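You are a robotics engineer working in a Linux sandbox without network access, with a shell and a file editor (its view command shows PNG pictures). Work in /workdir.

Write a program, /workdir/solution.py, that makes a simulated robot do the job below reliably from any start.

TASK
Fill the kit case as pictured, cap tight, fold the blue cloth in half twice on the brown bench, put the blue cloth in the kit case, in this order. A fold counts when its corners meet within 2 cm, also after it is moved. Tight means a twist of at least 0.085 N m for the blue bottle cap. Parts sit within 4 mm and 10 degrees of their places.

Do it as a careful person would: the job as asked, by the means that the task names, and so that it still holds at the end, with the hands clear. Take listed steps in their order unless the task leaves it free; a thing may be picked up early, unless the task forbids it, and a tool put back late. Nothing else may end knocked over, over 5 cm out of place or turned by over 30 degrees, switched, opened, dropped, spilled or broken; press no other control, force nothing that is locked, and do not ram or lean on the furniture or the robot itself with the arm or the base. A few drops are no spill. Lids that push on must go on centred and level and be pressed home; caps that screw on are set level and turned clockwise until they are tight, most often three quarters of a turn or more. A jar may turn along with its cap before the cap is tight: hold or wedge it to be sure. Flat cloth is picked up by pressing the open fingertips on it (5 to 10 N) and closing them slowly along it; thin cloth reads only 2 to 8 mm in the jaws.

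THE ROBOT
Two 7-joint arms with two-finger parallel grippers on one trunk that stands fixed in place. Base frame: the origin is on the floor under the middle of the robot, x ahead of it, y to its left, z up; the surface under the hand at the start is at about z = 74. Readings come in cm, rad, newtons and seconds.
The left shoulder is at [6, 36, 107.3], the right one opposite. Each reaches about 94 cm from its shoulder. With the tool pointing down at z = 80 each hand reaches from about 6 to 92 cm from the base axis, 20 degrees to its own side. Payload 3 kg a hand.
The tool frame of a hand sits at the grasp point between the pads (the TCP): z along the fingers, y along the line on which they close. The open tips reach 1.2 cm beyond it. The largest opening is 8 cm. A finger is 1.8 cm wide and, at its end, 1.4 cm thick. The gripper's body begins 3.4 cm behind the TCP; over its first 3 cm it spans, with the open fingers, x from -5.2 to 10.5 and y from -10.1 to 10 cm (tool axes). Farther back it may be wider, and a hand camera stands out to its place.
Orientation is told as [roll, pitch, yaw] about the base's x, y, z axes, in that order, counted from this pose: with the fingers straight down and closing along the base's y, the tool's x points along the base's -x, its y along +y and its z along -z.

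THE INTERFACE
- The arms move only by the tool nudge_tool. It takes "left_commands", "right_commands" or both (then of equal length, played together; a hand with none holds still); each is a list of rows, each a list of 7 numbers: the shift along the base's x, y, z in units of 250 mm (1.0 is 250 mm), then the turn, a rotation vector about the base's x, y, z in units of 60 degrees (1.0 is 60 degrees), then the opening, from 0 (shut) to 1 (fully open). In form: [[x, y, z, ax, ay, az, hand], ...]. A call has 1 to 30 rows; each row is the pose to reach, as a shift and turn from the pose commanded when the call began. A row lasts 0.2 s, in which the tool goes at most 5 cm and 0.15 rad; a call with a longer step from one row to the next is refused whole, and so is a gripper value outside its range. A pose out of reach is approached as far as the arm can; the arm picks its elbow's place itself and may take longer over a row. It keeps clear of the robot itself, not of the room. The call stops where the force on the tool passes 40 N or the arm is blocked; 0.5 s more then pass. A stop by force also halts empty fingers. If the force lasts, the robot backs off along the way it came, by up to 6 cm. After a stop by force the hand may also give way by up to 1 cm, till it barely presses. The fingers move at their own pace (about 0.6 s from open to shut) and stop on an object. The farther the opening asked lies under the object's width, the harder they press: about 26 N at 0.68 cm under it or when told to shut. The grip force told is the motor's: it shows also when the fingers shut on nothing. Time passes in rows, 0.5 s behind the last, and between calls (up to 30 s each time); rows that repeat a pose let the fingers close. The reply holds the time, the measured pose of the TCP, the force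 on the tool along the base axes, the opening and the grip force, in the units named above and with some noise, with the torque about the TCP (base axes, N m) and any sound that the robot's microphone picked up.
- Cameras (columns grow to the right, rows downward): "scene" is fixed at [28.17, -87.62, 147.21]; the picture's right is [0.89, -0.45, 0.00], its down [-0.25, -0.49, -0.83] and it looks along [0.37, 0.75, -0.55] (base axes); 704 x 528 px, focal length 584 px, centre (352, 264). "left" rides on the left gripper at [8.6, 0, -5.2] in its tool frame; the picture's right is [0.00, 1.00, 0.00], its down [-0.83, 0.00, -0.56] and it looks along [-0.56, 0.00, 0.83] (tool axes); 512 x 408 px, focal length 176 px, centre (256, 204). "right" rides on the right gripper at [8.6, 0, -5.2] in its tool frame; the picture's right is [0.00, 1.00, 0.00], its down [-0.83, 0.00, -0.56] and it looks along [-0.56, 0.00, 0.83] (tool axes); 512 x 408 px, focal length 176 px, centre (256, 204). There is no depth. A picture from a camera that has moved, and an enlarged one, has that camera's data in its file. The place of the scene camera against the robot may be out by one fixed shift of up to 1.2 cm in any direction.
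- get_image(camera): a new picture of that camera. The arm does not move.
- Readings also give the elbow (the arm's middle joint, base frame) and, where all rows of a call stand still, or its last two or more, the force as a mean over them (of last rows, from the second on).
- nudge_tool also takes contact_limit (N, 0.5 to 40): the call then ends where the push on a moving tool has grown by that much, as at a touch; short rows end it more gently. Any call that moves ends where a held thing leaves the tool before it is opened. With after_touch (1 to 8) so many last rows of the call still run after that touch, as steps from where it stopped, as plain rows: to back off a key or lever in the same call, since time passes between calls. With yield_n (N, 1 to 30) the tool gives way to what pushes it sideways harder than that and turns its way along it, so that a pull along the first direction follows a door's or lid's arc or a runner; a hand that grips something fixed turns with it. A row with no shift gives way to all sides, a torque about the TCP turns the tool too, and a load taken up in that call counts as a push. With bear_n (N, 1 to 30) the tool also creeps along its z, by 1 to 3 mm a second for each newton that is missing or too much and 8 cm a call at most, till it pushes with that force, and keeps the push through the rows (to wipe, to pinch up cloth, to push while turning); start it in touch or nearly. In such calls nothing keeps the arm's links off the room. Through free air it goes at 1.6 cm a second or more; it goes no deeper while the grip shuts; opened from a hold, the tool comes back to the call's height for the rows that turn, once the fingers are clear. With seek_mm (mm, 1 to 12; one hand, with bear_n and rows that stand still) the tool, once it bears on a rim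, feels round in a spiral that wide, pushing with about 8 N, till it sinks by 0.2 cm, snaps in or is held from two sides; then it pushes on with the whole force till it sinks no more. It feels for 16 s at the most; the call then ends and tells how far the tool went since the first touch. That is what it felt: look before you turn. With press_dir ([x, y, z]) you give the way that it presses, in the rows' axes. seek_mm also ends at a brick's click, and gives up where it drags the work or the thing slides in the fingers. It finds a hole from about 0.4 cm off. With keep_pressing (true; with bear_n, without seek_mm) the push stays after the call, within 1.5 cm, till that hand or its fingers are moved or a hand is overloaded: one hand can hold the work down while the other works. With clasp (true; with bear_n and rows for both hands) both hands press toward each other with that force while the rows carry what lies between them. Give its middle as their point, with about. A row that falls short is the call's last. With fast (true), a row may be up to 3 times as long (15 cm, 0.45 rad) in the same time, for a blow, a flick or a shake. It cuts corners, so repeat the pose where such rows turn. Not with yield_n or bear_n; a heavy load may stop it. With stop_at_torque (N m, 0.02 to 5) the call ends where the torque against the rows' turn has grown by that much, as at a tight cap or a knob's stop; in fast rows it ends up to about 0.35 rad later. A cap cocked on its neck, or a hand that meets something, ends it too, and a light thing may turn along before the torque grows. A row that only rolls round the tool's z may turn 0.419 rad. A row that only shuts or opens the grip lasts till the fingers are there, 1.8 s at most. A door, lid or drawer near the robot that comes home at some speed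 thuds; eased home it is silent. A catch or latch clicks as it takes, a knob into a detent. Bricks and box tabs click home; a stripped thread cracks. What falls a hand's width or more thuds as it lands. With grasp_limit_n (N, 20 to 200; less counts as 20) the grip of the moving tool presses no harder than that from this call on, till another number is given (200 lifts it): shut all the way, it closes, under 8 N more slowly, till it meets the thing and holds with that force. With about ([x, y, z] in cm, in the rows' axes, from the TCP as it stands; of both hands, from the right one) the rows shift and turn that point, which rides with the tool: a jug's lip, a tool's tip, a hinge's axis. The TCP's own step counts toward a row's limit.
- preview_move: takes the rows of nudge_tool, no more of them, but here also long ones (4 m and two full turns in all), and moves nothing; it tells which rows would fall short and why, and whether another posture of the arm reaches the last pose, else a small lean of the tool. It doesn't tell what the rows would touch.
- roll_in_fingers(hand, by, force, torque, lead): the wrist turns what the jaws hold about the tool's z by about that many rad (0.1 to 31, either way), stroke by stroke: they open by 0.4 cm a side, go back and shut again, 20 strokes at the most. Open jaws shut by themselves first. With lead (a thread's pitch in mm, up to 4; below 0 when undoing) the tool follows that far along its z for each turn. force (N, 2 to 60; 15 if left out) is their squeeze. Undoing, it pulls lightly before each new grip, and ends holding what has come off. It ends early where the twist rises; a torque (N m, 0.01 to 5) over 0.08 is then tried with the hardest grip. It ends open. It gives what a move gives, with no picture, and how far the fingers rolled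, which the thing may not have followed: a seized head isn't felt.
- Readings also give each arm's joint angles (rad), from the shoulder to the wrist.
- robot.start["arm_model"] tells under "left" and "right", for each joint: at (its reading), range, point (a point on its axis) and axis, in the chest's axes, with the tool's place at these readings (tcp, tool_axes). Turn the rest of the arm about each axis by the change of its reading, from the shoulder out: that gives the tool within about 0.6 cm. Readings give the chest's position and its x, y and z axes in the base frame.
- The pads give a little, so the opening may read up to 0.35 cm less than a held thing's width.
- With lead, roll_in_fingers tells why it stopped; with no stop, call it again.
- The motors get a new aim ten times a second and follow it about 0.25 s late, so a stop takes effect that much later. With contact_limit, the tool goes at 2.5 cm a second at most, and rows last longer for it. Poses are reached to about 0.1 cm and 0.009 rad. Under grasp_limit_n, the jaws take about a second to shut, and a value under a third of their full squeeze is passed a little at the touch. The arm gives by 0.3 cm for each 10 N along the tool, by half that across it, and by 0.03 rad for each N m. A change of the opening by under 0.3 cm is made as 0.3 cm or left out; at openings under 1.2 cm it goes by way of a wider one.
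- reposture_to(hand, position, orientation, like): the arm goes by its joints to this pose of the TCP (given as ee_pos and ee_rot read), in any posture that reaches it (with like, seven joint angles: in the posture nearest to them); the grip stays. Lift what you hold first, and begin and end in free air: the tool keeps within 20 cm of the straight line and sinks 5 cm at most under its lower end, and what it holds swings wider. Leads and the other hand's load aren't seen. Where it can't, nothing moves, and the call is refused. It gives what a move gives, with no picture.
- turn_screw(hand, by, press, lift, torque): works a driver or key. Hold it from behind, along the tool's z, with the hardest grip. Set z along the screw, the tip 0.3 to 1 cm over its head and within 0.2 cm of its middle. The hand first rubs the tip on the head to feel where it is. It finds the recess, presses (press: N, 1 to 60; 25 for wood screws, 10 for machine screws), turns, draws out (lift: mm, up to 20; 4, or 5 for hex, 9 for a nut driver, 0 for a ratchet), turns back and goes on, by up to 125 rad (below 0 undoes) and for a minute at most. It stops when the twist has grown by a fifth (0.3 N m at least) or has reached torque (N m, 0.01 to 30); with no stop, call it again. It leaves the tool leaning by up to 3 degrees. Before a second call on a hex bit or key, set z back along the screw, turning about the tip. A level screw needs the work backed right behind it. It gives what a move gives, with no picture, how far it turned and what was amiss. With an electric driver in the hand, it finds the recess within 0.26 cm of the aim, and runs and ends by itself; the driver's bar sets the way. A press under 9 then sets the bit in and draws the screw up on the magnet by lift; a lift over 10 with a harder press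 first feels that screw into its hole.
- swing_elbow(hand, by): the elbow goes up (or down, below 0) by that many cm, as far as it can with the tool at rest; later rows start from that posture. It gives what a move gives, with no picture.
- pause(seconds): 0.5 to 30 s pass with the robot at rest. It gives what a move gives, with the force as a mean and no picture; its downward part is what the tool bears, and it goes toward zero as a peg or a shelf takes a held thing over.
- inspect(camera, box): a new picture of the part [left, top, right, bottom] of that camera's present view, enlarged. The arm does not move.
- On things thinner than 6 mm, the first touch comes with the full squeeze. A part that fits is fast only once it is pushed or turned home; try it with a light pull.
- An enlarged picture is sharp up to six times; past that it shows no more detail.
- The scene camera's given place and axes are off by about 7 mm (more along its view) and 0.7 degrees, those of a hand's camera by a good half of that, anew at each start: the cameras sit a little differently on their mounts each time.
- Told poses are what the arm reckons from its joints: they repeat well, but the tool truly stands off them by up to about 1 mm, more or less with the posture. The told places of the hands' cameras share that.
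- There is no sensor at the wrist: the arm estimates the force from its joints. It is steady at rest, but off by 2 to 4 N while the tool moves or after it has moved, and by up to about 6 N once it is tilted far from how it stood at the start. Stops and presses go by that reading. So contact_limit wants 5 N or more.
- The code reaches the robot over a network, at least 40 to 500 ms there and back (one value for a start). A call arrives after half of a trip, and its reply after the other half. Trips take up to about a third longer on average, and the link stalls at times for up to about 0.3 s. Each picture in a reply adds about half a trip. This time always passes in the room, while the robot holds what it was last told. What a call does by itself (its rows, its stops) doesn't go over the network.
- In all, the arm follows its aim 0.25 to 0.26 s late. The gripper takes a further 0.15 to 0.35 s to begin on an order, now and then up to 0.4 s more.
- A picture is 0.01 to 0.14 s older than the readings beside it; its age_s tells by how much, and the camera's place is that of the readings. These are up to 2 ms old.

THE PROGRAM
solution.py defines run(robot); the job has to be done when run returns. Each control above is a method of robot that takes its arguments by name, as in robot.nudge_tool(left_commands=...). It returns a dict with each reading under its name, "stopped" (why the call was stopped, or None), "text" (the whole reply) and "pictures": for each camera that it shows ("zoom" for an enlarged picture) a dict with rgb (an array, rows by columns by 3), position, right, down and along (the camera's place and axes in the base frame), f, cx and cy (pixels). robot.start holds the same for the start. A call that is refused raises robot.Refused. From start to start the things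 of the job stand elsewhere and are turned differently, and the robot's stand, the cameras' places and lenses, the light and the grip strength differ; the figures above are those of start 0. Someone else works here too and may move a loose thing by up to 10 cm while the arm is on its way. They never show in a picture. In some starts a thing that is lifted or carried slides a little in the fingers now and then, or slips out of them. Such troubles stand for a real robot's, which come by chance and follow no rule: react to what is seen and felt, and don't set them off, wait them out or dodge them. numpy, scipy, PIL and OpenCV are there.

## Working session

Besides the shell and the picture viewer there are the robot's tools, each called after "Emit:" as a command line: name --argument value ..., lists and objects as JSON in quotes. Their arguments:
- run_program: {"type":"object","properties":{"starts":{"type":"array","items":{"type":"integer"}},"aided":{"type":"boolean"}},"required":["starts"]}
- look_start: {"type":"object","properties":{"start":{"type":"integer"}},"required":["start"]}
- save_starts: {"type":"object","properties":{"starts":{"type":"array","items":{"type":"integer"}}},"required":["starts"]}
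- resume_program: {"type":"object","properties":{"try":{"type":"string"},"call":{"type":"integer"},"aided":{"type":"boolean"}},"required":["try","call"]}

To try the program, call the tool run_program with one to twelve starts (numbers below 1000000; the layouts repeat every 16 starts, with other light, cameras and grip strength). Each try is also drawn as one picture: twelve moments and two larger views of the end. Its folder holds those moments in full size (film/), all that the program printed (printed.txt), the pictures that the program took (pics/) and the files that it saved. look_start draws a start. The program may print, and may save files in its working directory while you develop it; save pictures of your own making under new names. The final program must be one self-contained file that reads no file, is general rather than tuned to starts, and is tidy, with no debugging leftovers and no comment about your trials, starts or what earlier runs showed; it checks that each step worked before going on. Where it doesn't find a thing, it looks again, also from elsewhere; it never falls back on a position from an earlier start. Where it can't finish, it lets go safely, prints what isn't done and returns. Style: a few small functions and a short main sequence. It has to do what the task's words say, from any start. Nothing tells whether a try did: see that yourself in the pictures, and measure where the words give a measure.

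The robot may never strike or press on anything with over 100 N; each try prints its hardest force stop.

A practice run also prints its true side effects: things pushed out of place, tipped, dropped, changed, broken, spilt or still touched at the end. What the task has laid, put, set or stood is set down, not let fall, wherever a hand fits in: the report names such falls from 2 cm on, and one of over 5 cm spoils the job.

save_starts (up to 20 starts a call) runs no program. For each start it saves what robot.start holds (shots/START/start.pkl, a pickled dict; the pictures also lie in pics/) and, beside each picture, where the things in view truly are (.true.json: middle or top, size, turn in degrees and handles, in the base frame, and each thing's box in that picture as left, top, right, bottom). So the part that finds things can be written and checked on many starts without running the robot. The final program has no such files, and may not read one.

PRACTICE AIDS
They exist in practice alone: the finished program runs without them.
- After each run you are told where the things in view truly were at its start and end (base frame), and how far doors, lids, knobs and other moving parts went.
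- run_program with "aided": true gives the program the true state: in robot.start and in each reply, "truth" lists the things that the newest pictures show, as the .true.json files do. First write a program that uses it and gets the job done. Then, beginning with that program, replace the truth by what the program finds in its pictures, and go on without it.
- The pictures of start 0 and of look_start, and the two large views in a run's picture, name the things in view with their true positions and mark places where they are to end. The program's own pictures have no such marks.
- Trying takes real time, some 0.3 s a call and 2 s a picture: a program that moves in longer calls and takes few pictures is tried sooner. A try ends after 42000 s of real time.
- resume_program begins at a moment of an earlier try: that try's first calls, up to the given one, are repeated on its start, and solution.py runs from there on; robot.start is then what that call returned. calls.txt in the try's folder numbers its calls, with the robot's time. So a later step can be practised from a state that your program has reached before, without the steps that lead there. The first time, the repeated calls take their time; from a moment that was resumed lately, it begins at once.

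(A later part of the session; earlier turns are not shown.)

```bash
cd /workdir; ls; wc -l src/*; cat src/a_head.py src/b_see.py
```

```text
__pycache__
dev
pics
runs
shots
solution.py
src
start0
tmp
  107 src/a_head.py
  220 src/b_see.py
  143 src/c_rig.py
  449 src/d_kit.py
  217 src/e_cloth.py
   29 src/z_main.py
 1165 total
"""Fill the care kit case, fold the blue cloth twice and lay it in the case.

Lengths are in cm and angles in degrees, in the base frame, unless a name says otherwise.
"""
from collections import namedtuple
from contextlib import suppress
from itertools import product

import cv2
import numpy as np
from scipy.optimize import least_squares
from scipy.spatial.distance import cdist
from scipy.spatial.transform import Rotation

X, Y, Z = np.eye(3)
SIDE = {"left": 1, "right": -1}
BENCH, FLOOR, RIM = 74.0, 74.4, 77.0  # heights of the bench top and of the case's floor and rim
TIP = 1.2                             # fingertips beyond the tool point
HOVER = 89.0                          # tool height for close looks and for travel


class Failed(Exception):
    """A step could not be done."""


class Slipped(Failed):
    """A step went wrong in a way that a new attempt can mend."""


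# ---------------------------------------------------------------- geometry

def unit(v):
    return v / np.linalg.norm(v)


def at(p, z):
    return np.array([p[0], p[1], z], float)


def gap(p, q):
    return np.hypot(p[0] - q[0], p[1] - q[1])


def way(angle):
    return np.array([np.cos(np.radians(angle)), np.sin(np.radians(angle)), 0.0])


def bearing(v):
    return np.degrees(np.arctan2(v[1], v[0]))


def spin(axis, angle):
    return Rotation.from_rotvec(np.radians(angle) * axis)


def facing(yaw):
    """Fingers straight down, the camera looking along way(yaw), the jaws closing across it."""
    return spin(Z, yaw) * spin(Y, 180)


def pitch(direction, angle):
    """The turn that tips what is upright toward this direction."""
    return spin(np.cross(Z, direction), angle)


def shoulder(hand):
    return np.array([6.0, 36.0 * SIDE[hand], 0.0])


def azimuth(hand, p):
    return bearing(p - shoulder(hand))


def within_reach(hand, p):
    """The nearest point that is neither too near the shoulder nor too far from it."""
    away = at(p, 0) - shoulder(hand)
    return at(shoulder(hand) + unit(away) * np.clip(np.linalg.norm(away), 30, 82), p[2])


def lathe(*rings):
    """Points on a round body, given as (height, radius) pairs."""
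    return np.array([z * Z + r * way(a) for z, r in rings for a in range(0, 360, 10)])


def block(dx, dy, low, high):
    return np.array([(x, y, z) for x in (-dx, dx) for y in (-dy, dy) for z in (low, high)])


# grip: height of the tool point over the foot; shape: the piece of the thing that has the colour.
Thing = namedtuple("Thing", "width height grip colour shape")
THINGS = {
    "bottle": Thing(3.4, 7.2, 4.4, "white", lathe((4.65, 1.78), (5.05, 1.75), (7.25, 0.92))),
    "cap": Thing(2.45, 1.6, 1.45, "navy", lathe((0.0, 1.21), (1.55, 1.26))),
    "pot": Thing(3.9, 4.3, 4.05, "red", lathe((0.1, 1.99), (3.7, 2.0), (4.3, 1.8))),
    "lid": Thing(4.0, 1.0, 1.4, "white", lathe((0.15, 2.06), (1.02, 2.07))),
    "brush": Thing(1.25, 9.4, 6.5, "black", lathe((7.05, 0.59), (8.7, 0.74), (9.25, 0.58))),
    "foam": Thing(6.0, 2.8, None, "slate", block(2.95, 10.28, 0.4, 2.8)),
}
# Colours along the axis, as (colour, heights), that tell which way a fallen part points.
TAILS = {"bottle": (("white", (0.4, 0.8)), ("blue", (1.8, 2.5, 3.2, 3.9))),
         "brush": (("orange", (0.6, 1.5, 2.5, 3.5, 4.5, 5.2)),)}
# Half circles that show from the side: (height, radius, 0 for the near half or 180 for the far one, colour within).
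EDGES = {"bottle": ((0.1, 1.7, 0, "white"), (1.77, 1.72, 0, "blue"), (4.55, 1.72, 0, "white")),
         "cap": ((0.03, 1.22, 0, "navy"), (1.62, 1.22, 180, "navy")),
         "pot": ((0.05, 1.95, 0, "red"), (3.55, 1.95, 0, "red"), (4.37, 1.7, 0, "red"), (4.33, 1.75, 180, "red")),
         "lid": ((0.0, 2.0, 0, "white"), (1.03, 2.0, 180, "white")),
         "brush": ((0.0, 0.5, 0, "orange"), (6.0, 0.57, 0, "black"), (7.2, 0.6, 0, "black"), (9.4, 0.55, 180, "black"))}


# ---------------------------------------------------------------- seeing

RAYS = np.array([way(a)[:2] for a in range(0, 360, 15)]).T


def neutral(rgb):
    """What grey looks like to this camera: the gripper's body if it shows, else as reckoned from the bench's brown."""
    body = np.log(np.median(rgb[-20:-4, 150:360], (0, 1)) + 2)
    tones = np.log(cv2.blur(np.float32(rgb[:255, 96:416]), (5, 5)) + 2).reshape(-1, 3)
    tones = tones[(tones @ (1, 0, -1) > 0.2) & (abs(tones @ (1, -2, 1) + 0.05) < 0.13)]
    warm = tones @ (1, 0, -1)
    reckoned = np.median(tones[abs(warm - np.percentile(warm, 75)) < 0.08], 0) + (0.28, 0.51, 0.76) if len(warm) > 999 else body
    return np.exp(body if np.ptp(body - reckoned) < 0.06 else reckoned)


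class View:
    """One picture with its camera; colours are taken relative to grey."""

    def __init__(self, picture, grey, mount):
        self.f, self.centre = picture["f"], np.array([picture["cx"], picture["cy"]])
        self.told = np.array(picture["position"]), np.array([picture[k] for k in ("right", "down", "along")])
        self.remount(mount)
        rgb = (cv2.GaussianBlur(np.float32(picture["rgb"]), (0, 0), 0.9) + 2) / grey
        red, green, blue = np.moveaxis(np.log(rgb), 2, 0)
        self.warm, self.purple = red - blue, red + blue - 2 * green
        self.brown = (self.warm > 0.3) & (abs(self.purple) < 0.13)
        self.light = rgb[..., 1] / (np.median(rgb[self.brown, 1]) if self.brown.mean() > 0.05 else 0.55)
        self.tone = np.log(self.light) + 0.5j * self.warm
        self.masks = self.classify()

    def remount(self, mount):
        """Apply a correction (shift, then turn in degrees) given in the camera's own axes."""
        self.eye = self.told[0] + mount[:3] @ self.told[1]
        self.axes = Rotation.from_rotvec(np.radians(mount[3:])).as_matrix() @ self.told[1]

    def pixel(self, points):
        local = (points - self.eye) @ self.axes.T
        return self.centre + self.f * local[..., :2] / np.maximum(local[..., 2:], 1e-3)

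    def point(self, pixels, z):
        ray = (pixels - self.centre) / self.f @ self.axes[:2] + self.axes[2]
        return self.eye + ray * (z - self.eye[2]) / np.minimum(ray[..., 2:], -1e-3)

    def sample(self, layer, points):
        """The layer's values at these points; nan outside the picture."""
        u, v = np.moveaxis(np.floor(self.pixel(points)).astype(int), -1, 0)
        inside = (u >= 0) & (v >= 0) & (u < layer.shape[1]) & (v < layer.shape[0])
        return np.where(inside, layer[v * inside, u * inside], np.nan)

    def classify(self):
        warm, purple, light = self.warm, self.purple, self.light
        return {"white": (warm > -0.2) & (warm < 0.27) & (light > 0.9) & (purple < 0.07),
                "black": (warm > -0.3) & (warm < 0.22) & (light < 1.15),
                "slate": (warm > -0.25) & (warm + 0.2 * light < 0.21),
                "navy": (warm < -0.05) & (purple > 0.04) & (light < 1.1),
                "blue": (warm < -0.15) & (purple > -0.3),
                "orange": (warm > 0.64) & (purple < 0.15),
                "red": (warm > 0.05) & ((purple > 0.22) | (purple > 0.07) & (light > 1.3))}

    def outlines(self, colour):
        """The convex outline of each patch of this colour, as evenly spaced pixels."""
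        size = 3 + 2 * int((0.3 if colour == "slate" else 0.1) * self.f / (self.eye[2] - BENCH))
        disc = cv2.getStructuringElement(cv2.MORPH_ELLIPSE, (size, size))
        mask = np.uint8(self.masks[colour])
        mask = cv2.morphologyEx(mask, cv2.MORPH_CLOSE if colour == "red" else cv2.MORPH_OPEN, disc)
        for contour in cv2.findContours(mask, cv2.RETR_LIST, cv2.CHAIN_APPROX_SIMPLE)[0]:
            if cv2.contourArea(contour, oriented=True) < -15:
                hull = cv2.convexHull(contour)[:, 0] + 0.5
                run = np.cumsum(np.linalg.norm(hull - np.roll(hull, 1, 0), axis=1))
                even = np.linspace(0, run[-1], 80, endpoint=False)
                yield np.stack([np.interp(even, run, c, period=run[-1]) for c in hull.T], 1)

    def grain(self, points):
        """The size of a pixel at these points, in cm."""
        return (points.mean(0) - self.eye) @ self.axes[2] / self.f

    def excess(self, outline, points):
        """How far the outline reaches beyond the points' silhouette, in each direction."""
        return ((outline @ RAYS).max(0) - (self.pixel(points) @ RAYS).max(0)) * self.grain(points)

    def misfit(self, outline, points):
        """How far each point of the outline lies outside the points' silhouette."""
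        pixels = self.pixel(points)
        hull = pixels[cv2.convexHull(np.float32(pixels), returnPoints=False)[:, 0]]
        normals = (np.roll(hull, -1, 0) - hull) @ [[0, -1], [1, 0]]
        normals /= np.linalg.norm(normals, axis=1, keepdims=True) + 1e-12
        return (outline @ normals.T - (hull * normals).sum(1)).max(1) * self.grain(points)


# place: the middle of the foot, on the surface; yaw: for a lying part, the way from its foot to its top.
Sighting = namedtuple("Sighting", "error place yaw lying view outline")


def posed(points, place, yaw, lying=False):
    if lying:
        points = spin(Y, 90).apply(points) + points[:, 0].max() * Z
    return spin(Z, yaw).apply(points) + place


def fit(view, name, outline, level=BENCH, heading=None):
    """The pose that best explains the outline: upright, or lying along the heading."""
    shape, lying, yaw = THINGS[name].shape, heading is not None, heading or 0
    middle = posed(shape, level * Z, yaw, lying).mean(0)
    flat = view.point(outline, middle[2])
    start = at((flat.min(0) + flat.max(0)) / 2 - middle, level)
    if abs(view.excess(outline, posed(shape, start, yaw, lying)).mean()) > 0.15 * THINGS[name].width + 0.2:
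        return None
    best = least_squares(lambda p: np.r_[view.misfit(outline, posed(shape, at(p, level), yaw + p[2], lying)),
                                         p[2] * (1 if name in TAILS else 0.002)], at(start, 0), loss="soft_l1", f_scale=0.05)
    return Sighting(np.percentile(abs(best.fun), 70), at(best.x, level), yaw + best.x[2], lying, view, outline)


def headings(view, name, outline, level):
    """The ways in which a fallen part with this outline may point."""
    if name not in TAILS:
        return range(0, 360, 60)
    shape, ways = THINGS[name].shape, np.array([way(a) for a in range(0, 360, 2)])
    head = view.point(outline.mean(0), level + shape[:, 0].max())
    votes = np.mean([np.mean([view.sample(view.masks[colour], head + (z - shape[:, 2].mean()) * ways) == 1 for z in heights], 0)
                     for colour, heights in TAILS[name]], 0)
    return [bearing(ways[votes > 0.7].sum(0))] if votes.max() > 0.7 else []


def plausible(name, seen):
    """Does the outline fit, has it bench or cloth around it, and is a blue label there only on the bottle?"""
    view, thing = seen.view, THINGS[name]
    distance = np.linalg.norm(seen.place - view.eye)
    if seen.error > 0.06 + 0.004 * distance + 0.04 * thing.shape[:, 1].max() or distance > 65:
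        return False
    middle = seen.outline.mean(0)
    if name == "brush" and view.sample(view.masks["black"], view.point(middle, BENCH)) != 1:
        return False
    if name == "foam" or seen.lying and name in TAILS:
        return True
    if seen.place[2] > BENCH and name not in TAILS:
        return seen.error < 0.04 + 0.002 * distance
    label = view.sample(view.masks["blue"], seen.place + lathe((2, 1.6), (3, 1.6))) == 1
    spokes = seen.outline - middle
    ring = view.point(seen.outline + spokes * (0.1 + 2.5 / np.linalg.norm(spokes, axis=1, keepdims=True)), BENCH)
    ground = view.sample(view.brown | (view.warm < -0.3) & (view.purple < 0.12), ring) == 1
    return ground.mean() > 0.45 and label.mean() > 0.1 if name == "bottle" else ground.mean() > 0.7


def sightings(view, name, level=BENCH):
    """For each patch that may be the thing, its likeliest pose."""
    for outline in view.outlines(THINGS[name].colour):
        fits = [fit(view, name, outline, level)]
        if name in TAILS or name != "foam" and not (fits[0] and fits[0].error < 0.04):
            fits += [fit(view, name, outline, level, heading) for heading in headings(view, name, outline, level)]
        fits = [seen for seen in fits if seen and plausible(name, seen)]
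        if fits:
            yield min(fits, key=lambda seen: seen.error + 0.03 * seen.lying)


def upside_down(name, seen):
    """Upright, the cap and the lid show a plain top and the pot shows its pale polish."""
    view, thing = seen.view, THINGS[name]
    rings = [np.median(view.sample(view.light, seen.place + lathe((thing.height, k * thing.width)))) for k in (0.1, 0.3, 0.4, 0.45)]
    return not seen.lying and name not in TAILS and (min(rings) > 0.75 * max(rings)) == (name == "pot")


def spot(view, name, near=None, level=BENCH):
    """The best sighting of the thing in this view, or None."""
    return min(sightings(view, name, level), default=None,
               key=lambda seen: seen.error + (0 if near is None else 0.02 * gap(seen.place, near)))


def lattice(a, b):
    return np.array([i * a + j * b for i in range(-6, 7) for j in range(-6, 7)])


def match(view, edges, pivot, offsets, tilts=(0,)):
    """Of these offsets of a body's foot from the pivot, and tilts about it toward the camera, where its edges show best."""
    toward, scores = bearing(view.eye - pivot), np.zeros((len(tilts), len(offsets)))
    for score, tilt in zip(scores, tilts):
        turn = pitch(way(toward), tilt)
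        for height, radius, side, colour in edges:
            spokes = turn.apply([way(toward + side + a) for a in range(-72, 73, 8)])
            arcs = pivot + turn.apply(offsets + height * Z)[:, None] + radius * spokes
            step = sum(np.sign(d) * view.sample(view.tone, arcs + d * spokes) for d in (-0.1, -0.06, -0.02, 0.02, 0.06, 0.1)) / 3
            within, beyond = (view.sample(view.masks[colour], arcs + d * spokes) == 1 if colour else 1 for d in (-0.2, 0.2))
            score += (np.nan_to_num(np.tanh(2 * abs(step))) * (0.3 + 0.7 * within) + 0.3 * (within > beyond)).mean(1) / len(edges)
        score -= min(abs(tilt), 15) / 300
    i, j = np.unravel_index(scores.argmax(), scores.shape)
    return offsets[j], tilts[i], scores.max()


def see_seat(view, edges, place):
    """Where the upright thing with these edges stands near the place, and how clearly it shows."""
    for step in (0.08, 0.015):
        offset, _, score = match(view, edges, place, lattice(step * X, step * Y))
        place = place + offset
    return place, score


def see_held(view, name, grip, foot):
    """Where the foot of the held part is, and how far the part has swung in the fingers toward the camera."""
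    toward, edges = unit(at(view.eye - grip, 0)), EDGES[name]
    offset, tilt, _ = match(view, edges, grip, foot - grip - np.outer(np.arange(-0.5, 3.5, 0.08), Z), range(-50, 51))
    offset, tilt, score = match(view, edges, grip, offset + lattice(0.02 * Z, 0.025 * np.cross(Z, toward)), tilt + np.linspace(-2, 2, 13))
    if score < 0.3:
        return foot, None
    seen = grip + pitch(toward, tilt).apply(offset)
    return view.point(view.pixel(seen), foot[2]) if abs(seen[2] - foot[2]) < 0.3 else seen, tilt


def solve_mount(name, seen):
    """The camera correction that makes several sightings of one thing agree, and what misfit is left."""
    def residuals(p):
        mount, place, yaw, stretch, blur = p[:6], at(p[6:8], BENCH), p[8], p[9:11], p[11]
        points = posed(THINGS[name].shape * (1 + at(stretch, 0)), place, yaw)
        for s in seen:
            s.view.remount(mount)
        misfits = [s.view.misfit(s.outline, points) + blur * s.view.grain(points) for s in seen]
        return np.r_[np.concatenate(misfits), 0.08 * mount, yaw / 100, 2 * stretch]
    start = np.r_[np.zeros(6), seen[0].place[:2], seen[0].yaw, np.zeros(3)]
    best = least_squares(residuals, start, loss="soft_l1", f_scale=0.03)
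    return best.x[:6], np.percentile(abs(best.fun), 85)
```

```bash
cd /workdir; cat src/c_rig.py src/z_main.py
```

```text
# ---------------------------------------------------------------- the robot

LENS, LENS_AXES = (8.6, 0, -5.2), np.array([(0, 1, 0), (-0.83, 0, -0.56), (-0.56, 0, 0.83)])  # hand camera, in tool axes


class Rig:
    """Moves the hands to poses in the base frame and takes pictures with their cameras."""

    def __init__(self, robot):
        self.robot, self.state = robot, robot.start
        self.aim = {hand: (*self.pose(hand), 8.0) for hand in SIDE}
        self.sounds = ""
        self.mount = {hand: np.zeros(6) for hand in SIDE}
        self.grey = {hand: neutral(robot.start["pictures"][hand]["rgb"]) for hand in SIDE}

    def pose(self, hand):
        turn = Rotation.from_euler("xyz", self.state[hand + "_ee_rot"]) * facing(0)
        return np.array(self.state[hand + "_ee_pos"]), turn

    def yaw(self, hand):
        """The hand's yaw, within the turn that its wrist has."""
        least = azimuth(hand, self.aim[hand][0]) - 135
        return least + (bearing(self.aim[hand][1].apply(Y)) - 90 - least) % 360

    def width(self, hand):
        return self.state[hand + "_width"]

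    def sync(self, hand):
        """Take the measured pose as the commanded one; true while the hand presses on nothing."""
        self.aim[hand] = (*self.pose(hand), self.aim[hand][2])

    def move(self, paths, step=4.5, turn=0.14, rows=1, hold=0, **options):
        """Lead each hand through its (position, rotation, opening) points; None keeps a value. Tells of a stop."""
        tracks = {hand: [self.aim[hand]] for hand in paths}
        for points in zip(*paths.values()):
            legs = [(t[-1], [a if b is None else b for a, b in zip(t[-1], point)])
                    for t, point in zip(tracks.values(), points)]
            count = int(np.ceil(max(max(rows, np.linalg.norm(b[0] - a[0]) / step, (b[1] * a[1].inv()).magnitude() / turn)
                                    for a, b in legs)))
            for track, (a, b) in zip(tracks.values(), legs):
                swing = (b[1] * a[1].inv()).as_rotvec()
                track += [(a[0] + k * (b[0] - a[0]), Rotation.from_rotvec(k * swing) * a[1], a[2] + k * (b[2] - a[2]))
                          for k in np.arange(1, count + 1) / count]
        tracks = {hand: track[1:] + track[-1:] * hold for hand, track in tracks.items()}
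        for first in range(0, max(map(len, tracks.values())), 30):
            stopped = self.play({hand: track[first:first + 30] for hand, track in tracks.items()}, options)
            if stopped:
                return stopped
        return ""

    def play(self, tracks, options):
        commands = {}
        for hand, track in tracks.items():
            origin, turned, _ = self.aim[hand]
            commands[hand + "_commands"] = [
                np.r_[(p - origin) / 25, (r * turned.inv()).as_rotvec() * 3 / np.pi, np.clip(o / 8, 0, 1)].tolist()
                for p, r, o in track]
            self.aim[hand] = track[-1]
        self.state = self.robot.nudge_tool(**commands, **options)
        self.sounds += "".join(line for line in self.state["text"].splitlines() if line.startswith("heard"))
        short = "out of reach" in self.state["text"] and any(np.linalg.norm(self.pose(h)[0] - self.aim[h][0]) > 0.7 for h in tracks)
        if self.state["stopped"] or "out of reach" in self.state["text"]:
            for hand in tracks:
                self.sync(hand)
        return self.state["stopped"] or ("out of reach" if short else "")

    def go(self, hand, position=None, rotation=None, opening=None, **options):
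        return self.move({hand: [(position, rotation, opening)]}, **options)

    def travel(self, hand, position, yaw, opening=None):
        """Through free air: up first, then across, then down."""
        self.sync(hand)
        start = self.aim[hand][0]
        high = max(start[2], position[2])
        self.move({hand: [(at(start, max(start[2], min(high, HOVER))), None, None),
                          (within_reach(hand, at((start + position) / 2, high)), facing((self.yaw(hand) + yaw) / 2), None),
                          (at(position, max(position[2], min(high, HOVER + 4))), facing(yaw), opening),
                          (position, None, None)]}, step=3.5)

    def settle(self, hand, position, rotation):
        """Take out what the last move left of the way to this pose."""
        for _ in range(4):
            self.sync(hand)
            error = self.aim[hand][0] - position + 4 * (self.aim[hand][1].apply(Z) - rotation.apply(Z))
            if np.linalg.norm(error) < 0.035 or self.go(hand, position, rotation, step=1):
                break

    def withdraw(self):
        """Open the fingers a little and lift both hands clear."""
        for hand in SIDE:
            self.sync(hand)
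            position = self.aim[hand][0]
            if position[2] < HOVER:
                self.go(hand, opening=min(8, self.width(hand) + 1.5))
                self.go(hand, at(position, HOVER), step=2)

    def wandered(self, hand):
        return abs(self.state[hand + "_joint angles"][2]) > 0.5

    def choose(self, hand):
        """Leave the bench to this hand."""
        for each in SIDE:
            if each != hand or self.wandered(each):
                self.park(each)

    def park(self, hand):
        """Take the hand out of the other's way, and bring its elbow back up if it has wandered."""
        rest = at(shoulder(hand) + 38 * X + 23 * SIDE[hand] * Y, 100)
        if gap(rest, self.aim[hand][0]) > 1:
            self.travel(hand, rest, 0, 8)
        if self.wandered(hand):
            turn = np.radians(azimuth(hand, rest))
            with suppress(self.robot.Refused):
                self.state = self.robot.reposture_to(hand=hand, position=rest.tolist(), orientation=[0, 0, 0],
                                                     like=[turn, -0.2, 0, 2.5, 0, 0.85, turn])
            self.sync(hand)

    def look(self, hand, target=None, half=7.0):
        """An enlarged picture: around the target, or else of all that lies short of the fingers."""
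        box = [96, 0, 416, 255]
        if target is not None:
            position, rotation = self.pose(hand)
            ray = LENS_AXES @ (rotation.inv().apply(target - position) - LENS) - self.mount[hand][:3]
            u, v, w = self.robot.start["pictures"][hand]["f"] * at(ray, half) / max(ray[2], 5)
            w = np.clip(w, 43, 255)
            u, v = np.clip(256 + u, w, 512 - w), np.clip(204 + v, 0.797 * w, 408 - 0.797 * w)
            box = [int(u - w), int(v - 0.797 * w), int(u + w), int(v + 0.797 * w)]
        return View(self.robot.inspect(camera=hand, box=box)["pictures"]["zoom"], self.grey[hand], self.mount[hand])

    def calibrate(self, hand, name, place, stations):
        """Find how the hand's camera really sits by looking at one thing from stations (yaw, ahead, height)."""
        seen = []
        for yaw, ahead, z in stations:
            yaw = max(yaw, azimuth(hand, place) - 100)
            self.travel(hand, within_reach(hand, at(place + ahead * way(yaw), z)), yaw, 8)
            seen.append(spot(self.look(hand, None if name == "foam" else place + 2 * Z), name, place))
        seen = [s for s in seen if s and not s.lying]
        mount, misfit = solve_mount(name, seen) if len(seen) > 2 else (None, np.inf)
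        if misfit < 0.15:
            self.mount[hand] = mount
        return misfit < 0.15 and len(seen) > 3


def attempt(step, bench, *arguments):
    """Do a step with the cloth; after a slip, look again and start it over."""
    for _ in range(4):
        try:
            return step(bench, *arguments)
        except Slipped as trouble:
            print(f"Trying again: {trouble}.")
            bench.rig.withdraw()
    raise Failed("the cloth keeps slipping away")


def run(robot):
    rig = Rig(robot)
    undone = ["filling the case", "the first fold", "the second fold", "putting the cloth in the case"]
    try:
        bench = look_around(rig)
        fill_case(bench)
        undone.pop(0)
        middle = attempt(fold_toward_robot, bench)
        undone.pop(0)
        middle = attempt(fold_leftward, bench, middle)
        undone.pop(0)
        attempt(stow, bench, middle)
        print("The job is done.")
    except (Failed, robot.Refused) as reason:
        print(f"Stopped, as {reason}. Not done: {', '.join(undone)}.")
    rig.withdraw()
```

```bash
cd /workdir; cat src/e_cloth.py
```

```text
# ---------------------------------------------------------------- the cloth

CLOTH, BUNDLE, COMPARTMENT = 30.3, (15.8, 15.8), 20.7  # sides of the spread cloth, the folded one and its place in the case
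# For so many layers: the jaws' opening, how deep they press, and how high the cloth's edge lies.
PINCHES = {1: (4.5, 0, 0.1), 2: (5, 0.12, 0.3), 4: (8, 0.2, 0.8)}
P = dict(s2=8, ahead=5.3, skew=-2.6, side=0.6, more=0.6, lean3=12, far=1.0, s3=4.5, t3=0.7, jam=1.0)


def area(rim):
    return cv2.contourArea(np.float32(rim[:, :2]))


def cloth_rim(bench, hand, target=None, height=0.1):
    """Points along the cloth's outline as this hand sees it now, taken to lie at this height over the bench."""
    view = bench.rig.look(hand, target, 9)
    mask = cv2.morphologyEx(np.uint8(view.masks["blue"] & (view.warm < -0.25)), cv2.MORPH_OPEN, np.ones((3, 3)))
    contours = cv2.findContours(mask, cv2.RETR_EXTERNAL, cv2.CHAIN_APPROX_NONE)[0]
    rims = [view.point(contour[:, 0] + 0.5, BENCH + height) for contour in contours]
    rims = [rim for rim in rims if area(rim) > 20 and rim[:, 0].mean() > bench.foam.place[0] - 30]
    if not rims:
        raise Slipped("the cloth is not in sight")
    return max(rims, key=area)


def corner(rim, angle):
    """Where the outermost edges meet at the corner that points along way(angle)."""
    depth = rim @ way(angle)
    near = rim[depth > depth.max() - 3]
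    return at(sum(way(a) * (near @ way(a)).max() for a in (angle - 45, angle + 45)), BENCH)


def edge(rim, near, inward):
    """Where a finger that comes along this line first meets the cloth."""
    met = rim[abs((rim - near) @ np.cross(Z, inward)) < 1.3]
    if not len(met):
        raise Slipped("the cloth is not where it was")
    return near + inward * ((met - near) @ inward).min()


Patch = namedtuple("Patch", "middle yaw size rim")


def survey_cloth(bench, near, size, height):
    """Look straight down on the cloth, which should be of about this size; gives the rectangle around it."""
    rig, z = bench.rig, 82 + 0.8 * max(size)
    rig.choose("right")
    for shift in (0 * X, 0 * X, 0 * X, 12 * Y, 10 * X, -12 * Y, 0 * X):
        rig.travel("right", within_reach("right", at(near + shift + (9 - (z - BENCH) / 4) * X, z)), 0, 8)
        with suppress(Slipped):
            rim = cloth_rim(bench, "right", height=height)
            middle, _, angle = cv2.minAreaRect(np.float32(rim[:, :2]))
            yaw, moved, near = (angle + 45) % 90 - 45, gap(middle, near + shift), at(middle, BENCH)
            sides = np.array([np.ptp(rim @ way(yaw + a)) for a in (0, 90)])
            if moved < 2.5 and abs(sides - size).max() < 3.5:
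                return Patch(near, yaw, sides, rim)
    raise Failed("the cloth does not lie as it should")


def tips(point, height, rotation, opening=0):
    """The waypoint that has the fingertips at this height over the point."""
    return at(point, BENCH + height) - TIP * rotation.apply(Z), rotation, opening


def touch(rig, hand, point, rotation, opening):
    """Set the fingertips down lightly; gives the tool's height."""
    rig.move({hand: [(at(point, BENCH + height), rotation, opening) for height in (7.5, 6.5)]})
    rig.go(hand, at(point, BENCH + 2), contact_limit=10)
    rig.go(hand, at(point, BENCH + 0.7), step=0.1, contact_limit=5)
    if rig.pose(hand)[0][2] > BENCH + 2.2 or gap(rig.pose(hand)[0], point) > 0.7:
        raise Slipped("the fingers cannot get at the cloth")
    return rig.pose(hand)[0][2]


def pinch(rig, hand, outside, inward, rotation, span, depth):
    """One finger pins the cloth while the other sweeps the edge up against it; gives the pinned point."""
    pin, opening = outside + span * inward, span
    z = touch(rig, hand, pin - span / 2 * inward, rotation, span) - depth
    for ease in np.arange(0, 0.2, 0.025):
        closing = [(at(pin - w / 2 * inward, z + ease), rotation, w) for w in np.linspace(opening, 0, 2 + int(2 * opening))]
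        if not rig.move({hand: closing}, hold=3, contact_limit=14 + 40 * depth):
            break
        opening = rig.width(hand)
    rig.go(hand, at(pin, z + depth + 0.3), rotation, 0, hold=2)
    return pin


def catch(bench, hand, near, aim, inward, rotation, layers):
    """Look closely at the cloth and pinch it where aim(rim) says: deeper after a miss, wider if a kink jams the jaws."""
    rig, (span, depth, height) = bench.rig, PINCHES[layers]
    for deeper in (0, 0.04, 0.08, 0.12):
        rig.travel(hand, at(near + 2 * inward, 86), bearing(rotation.apply(-X)), span)
        outside = aim(cloth_rim(bench, hand, near, height))
        if gap(outside, near) > 3.5:
            raise Slipped("the cloth is not where it was")
        pin = pinch(rig, hand, outside, inward, rotation, span, depth + deeper)
        if rig.width(hand) > P['jam'] and span < 7:
            rig.go(hand, *tips(pin - span / 2 * inward, 1, rotation, span), rows=3, hold=2)
            pin = pinch(rig, hand, outside, inward, rotation, span + 1.2, depth + deeper)
        if rig.width(hand) > 0.16:
            return pin
        rig.go(hand, *tips(pin - span / 2 * inward, 1, rotation, span), rows=3, hold=2)
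    raise Slipped("the fingers do not catch the cloth")


def keep_cloth(rig, *hands):
    if min(map(rig.width, hands)) < 0.08:
        raise Slipped("the cloth is not in the fingers")


def find_flat_cloth(bench):
    """Find the spread cloth, and slide it away from the robot if its near corners are out of the hands' reach."""
    rig, near = bench.rig, bench.foam.place + (-8, 30, 0)
    for _ in range(3):
        cloth = survey_cloth(bench, near, (CLOTH, CLOTH), 0.1)
        if all(gap(corner(cloth.rim, cloth.yaw + 135 * k), shoulder(hand)) > 27 for hand, k in SIDE.items()):
            return cloth
        near, point = cloth.middle + 8 * X, cloth.middle + 11 * way(cloth.yaw)
        rig.travel("right", at(point, HOVER), cloth.yaw)
        rig.go("right", at(point + 8 * X, touch(rig, "right", point, facing(cloth.yaw), 8) - 0.1), step=0.5, contact_limit=20)
    raise Failed("the cloth is out of reach")


def fold_toward_robot(bench):
    """Lift the cloth by its near corners, lay its lower half down and bring the upper half back over it."""
    rig, cloth = bench.rig, find_flat_cloth(bench)
    u, v, pins = way(cloth.yaw), way(cloth.yaw + 90), {}
    for hand, k in reversed(SIDE.items()):
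        def aim(rim):
            return corner(rim, cloth.yaw + 135 * k) - 0.5 * u - 2.5 * k * v
        pins[hand] = catch(bench, hand, aim(cloth.rim), aim, u, pitch(u, -0.5) * facing(cloth.yaw - 90 * k), 1)

    def both(points, opening=0, **options):
        rig.move({hand: [tips(middle + k * half * way(yaw + 90), height, pitch(way(yaw), lean) * facing(yaw - 90 * k), opening)
                         for middle, height, yaw, lean in points] for hand, k in SIDE.items()}, **options)
        if not opening:
            keep_cloth(rig, *SIDE)

    start, half, drop = sum(pins.values()) / 2, gap(*pins.values()) / 2, CLOTH - 3
    foot = at((max(bench.foam.place[0] - 24, 28), bench.foam.place[1] + 30.5), BENCH)
    both([(start, 3, cloth.yaw, 0)], step=2.5)
    both([(start + 4 * u, 15, cloth.yaw, 0), (start + 4 * u, drop + 1.5, cloth.yaw, 0), (foot, drop + 1.5, 0, 0)], step=2.5, hold=3)
    both([(foot + 2 * X, drop, 0, 0), (foot + 11 * X, drop - 4, 0, 0), (foot + 24 * X, drop - 17, 0, 0), (foot + 16 * X, 8, 0, 10)], step=2)
    ends = [corner(cloth_rim(bench, hand, foot + 2 * X + k * CLOTH / 2 * Y), 135 * k) for hand, k in SIDE.items()]
    yaw = bearing(ends[0] - ends[1]) - 90 + P['skew']
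    end, u = sum(ends) / 2 + P['ahead'] * way(yaw) + P['side'] * Y, way(yaw)
    both([(end + 3 * u, 5.2, yaw, 30), (end, 3.2, yaw, 30)], step=1.5)
    both([(end - 3 * u, 3.2, yaw, 30)], 6, rows=2, hold=2)
    both([(end - 3 * u, 14, yaw, 0)], 6, step=2)
    return sum(ends) / 2 + CLOTH / 4 * u


def near_corners(bench, cloth):
    """The two corners toward the robot, left one first, each seen from straight above."""
    ends = []
    for angle in (cloth.yaw + 135, cloth.yaw - 135):
        rough = corner(cloth.rim, angle)
        bench.rig.travel("left", at(rough + LENS[0] * way(cloth.yaw), 86), cloth.yaw, 8)
        ends.append(corner(cloth_rim(bench, "left", rough - 3 * way(angle), 0.3), angle))
    return ends


def fold_leftward(bench, middle):
    """Take both layers at the right end and turn them over onto the left end."""
    rig, cloth = bench.rig, survey_cloth(bench, middle, (CLOTH / 2, CLOTH), 0.3)
    rig.choose("left")
    ends = near_corners(bench, cloth)
    v = unit(ends[0] - ends[1])
    u = np.cross(v, Z)
    hinge, near, rotation = sum(ends) / 2 + P['s2'] * u, ends[1] + P['s2'] * u, facing(bearing(u))
    pin = catch(bench, "left", near, lambda rim: edge(rim, near, v) - 0.4 * v, v, pitch(v, -1.5) * rotation, 2)
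    radius = gap(pin, hinge) - 0.5

    def swing(centre, *stages):
        rig.move({"left": [tips(centre - radius * way(angle)[0] * v, 0.45 + radius * way(angle)[1], pitch(v, lean) * rotation)
                           for angle, lean in stages]}, step=1.5)

    swing(hinge, (15, -10), (30, -25), (50, -35), (70, -35), (90, -30))
    keep_cloth(rig, "left")
    swing(hinge + P['more'] * v, (110, -20), (130, -10), (150, 0), (165, 5), (176, 10))
    end = rig.aim["left"][0]
    rig.go("left", end + 2 * v + 0.2 * Z, rotation, 4, rows=4, hold=2)
    rig.move({"left": [tips(end + out * v, height, rotation, 4) for out, height in ((4, 1.2), (4, 4), (0, 11))]}, step=1.2)
    return smooth(bench, hinge + CLOTH / 4 * v)


def smooth(bench, middle):
    """Pat the bundle's loose corners down; gives its middle."""
    bundle = survey_cloth(bench, middle, BUNDLE, 0.5)
    point = corner(bundle.rim, bundle.yaw + 135) - 2.8 * way(bundle.yaw + 135)
    bench.rig.move({"right": [tips(point, height, facing(0), 1.5) for height in (7, 5, 4, 3, 2, 1.3, 0.8, 0.5, 0.35)]}, hold=3)
    return bundle.middle


def stow(bench, middle):
    """Take the bundle at its last crease, trail its loose edges over the rim and lay it on the case's floor."""
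    bench.measure_case()
    rig, yaw, bundle = bench.rig, bench.foam.yaw, survey_cloth(bench, middle, BUNDLE, 0.5)
    u, v, taken = way(bundle.yaw), way(bundle.yaw + 90), facing(bundle.yaw)
    near = corner(bundle.rim, bundle.yaw + 135) + P['s3'] * u - CLOTH / 2 * v
    pin = catch(bench, "right", near, lambda rim: edge(rim, near, v) - 0.3 * v, v, pitch(v, P['t3']) * taken, 4)
    home, trail = bench.foam.place - 13.35 * way(yaw), way(yaw + 90)
    end = home + spin(Z, yaw - bundle.yaw).apply(pin - bundle.middle) - P['far'] * trail

    def over(behind, height, lean, opening=0):
        return tips(end + behind * trail, height, pitch(trail, lean) * facing(yaw), opening)

    rig.move({"right": [tips(pin, 3, taken), tips(pin + 2.5 * v, 11.5, taken), over(16.5, 11.5, 0)]}, step=1.5)
    keep_cloth(rig, "right")
    rig.move({"right": [over(12.5, 6, 0), over(5, 5, 0), over(1, 3, 12), over(0, 2.4, 12)]}, step=1.2)
    rig.go("right", *over(-3, 2.4, 12, 7), rows=4, hold=2)
    rig.go("right", *over(-3, 12, 0, 7), step=1.5)
    bundle = survey_cloth(bench, home, BUNDLE, 0.9)
    if box_gap(bundle.rim, home, yaw, *[COMPARTMENT / 2] * 3).max() > 1:
        raise Failed("the cloth hangs over the case's rim")
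    return bundle
```

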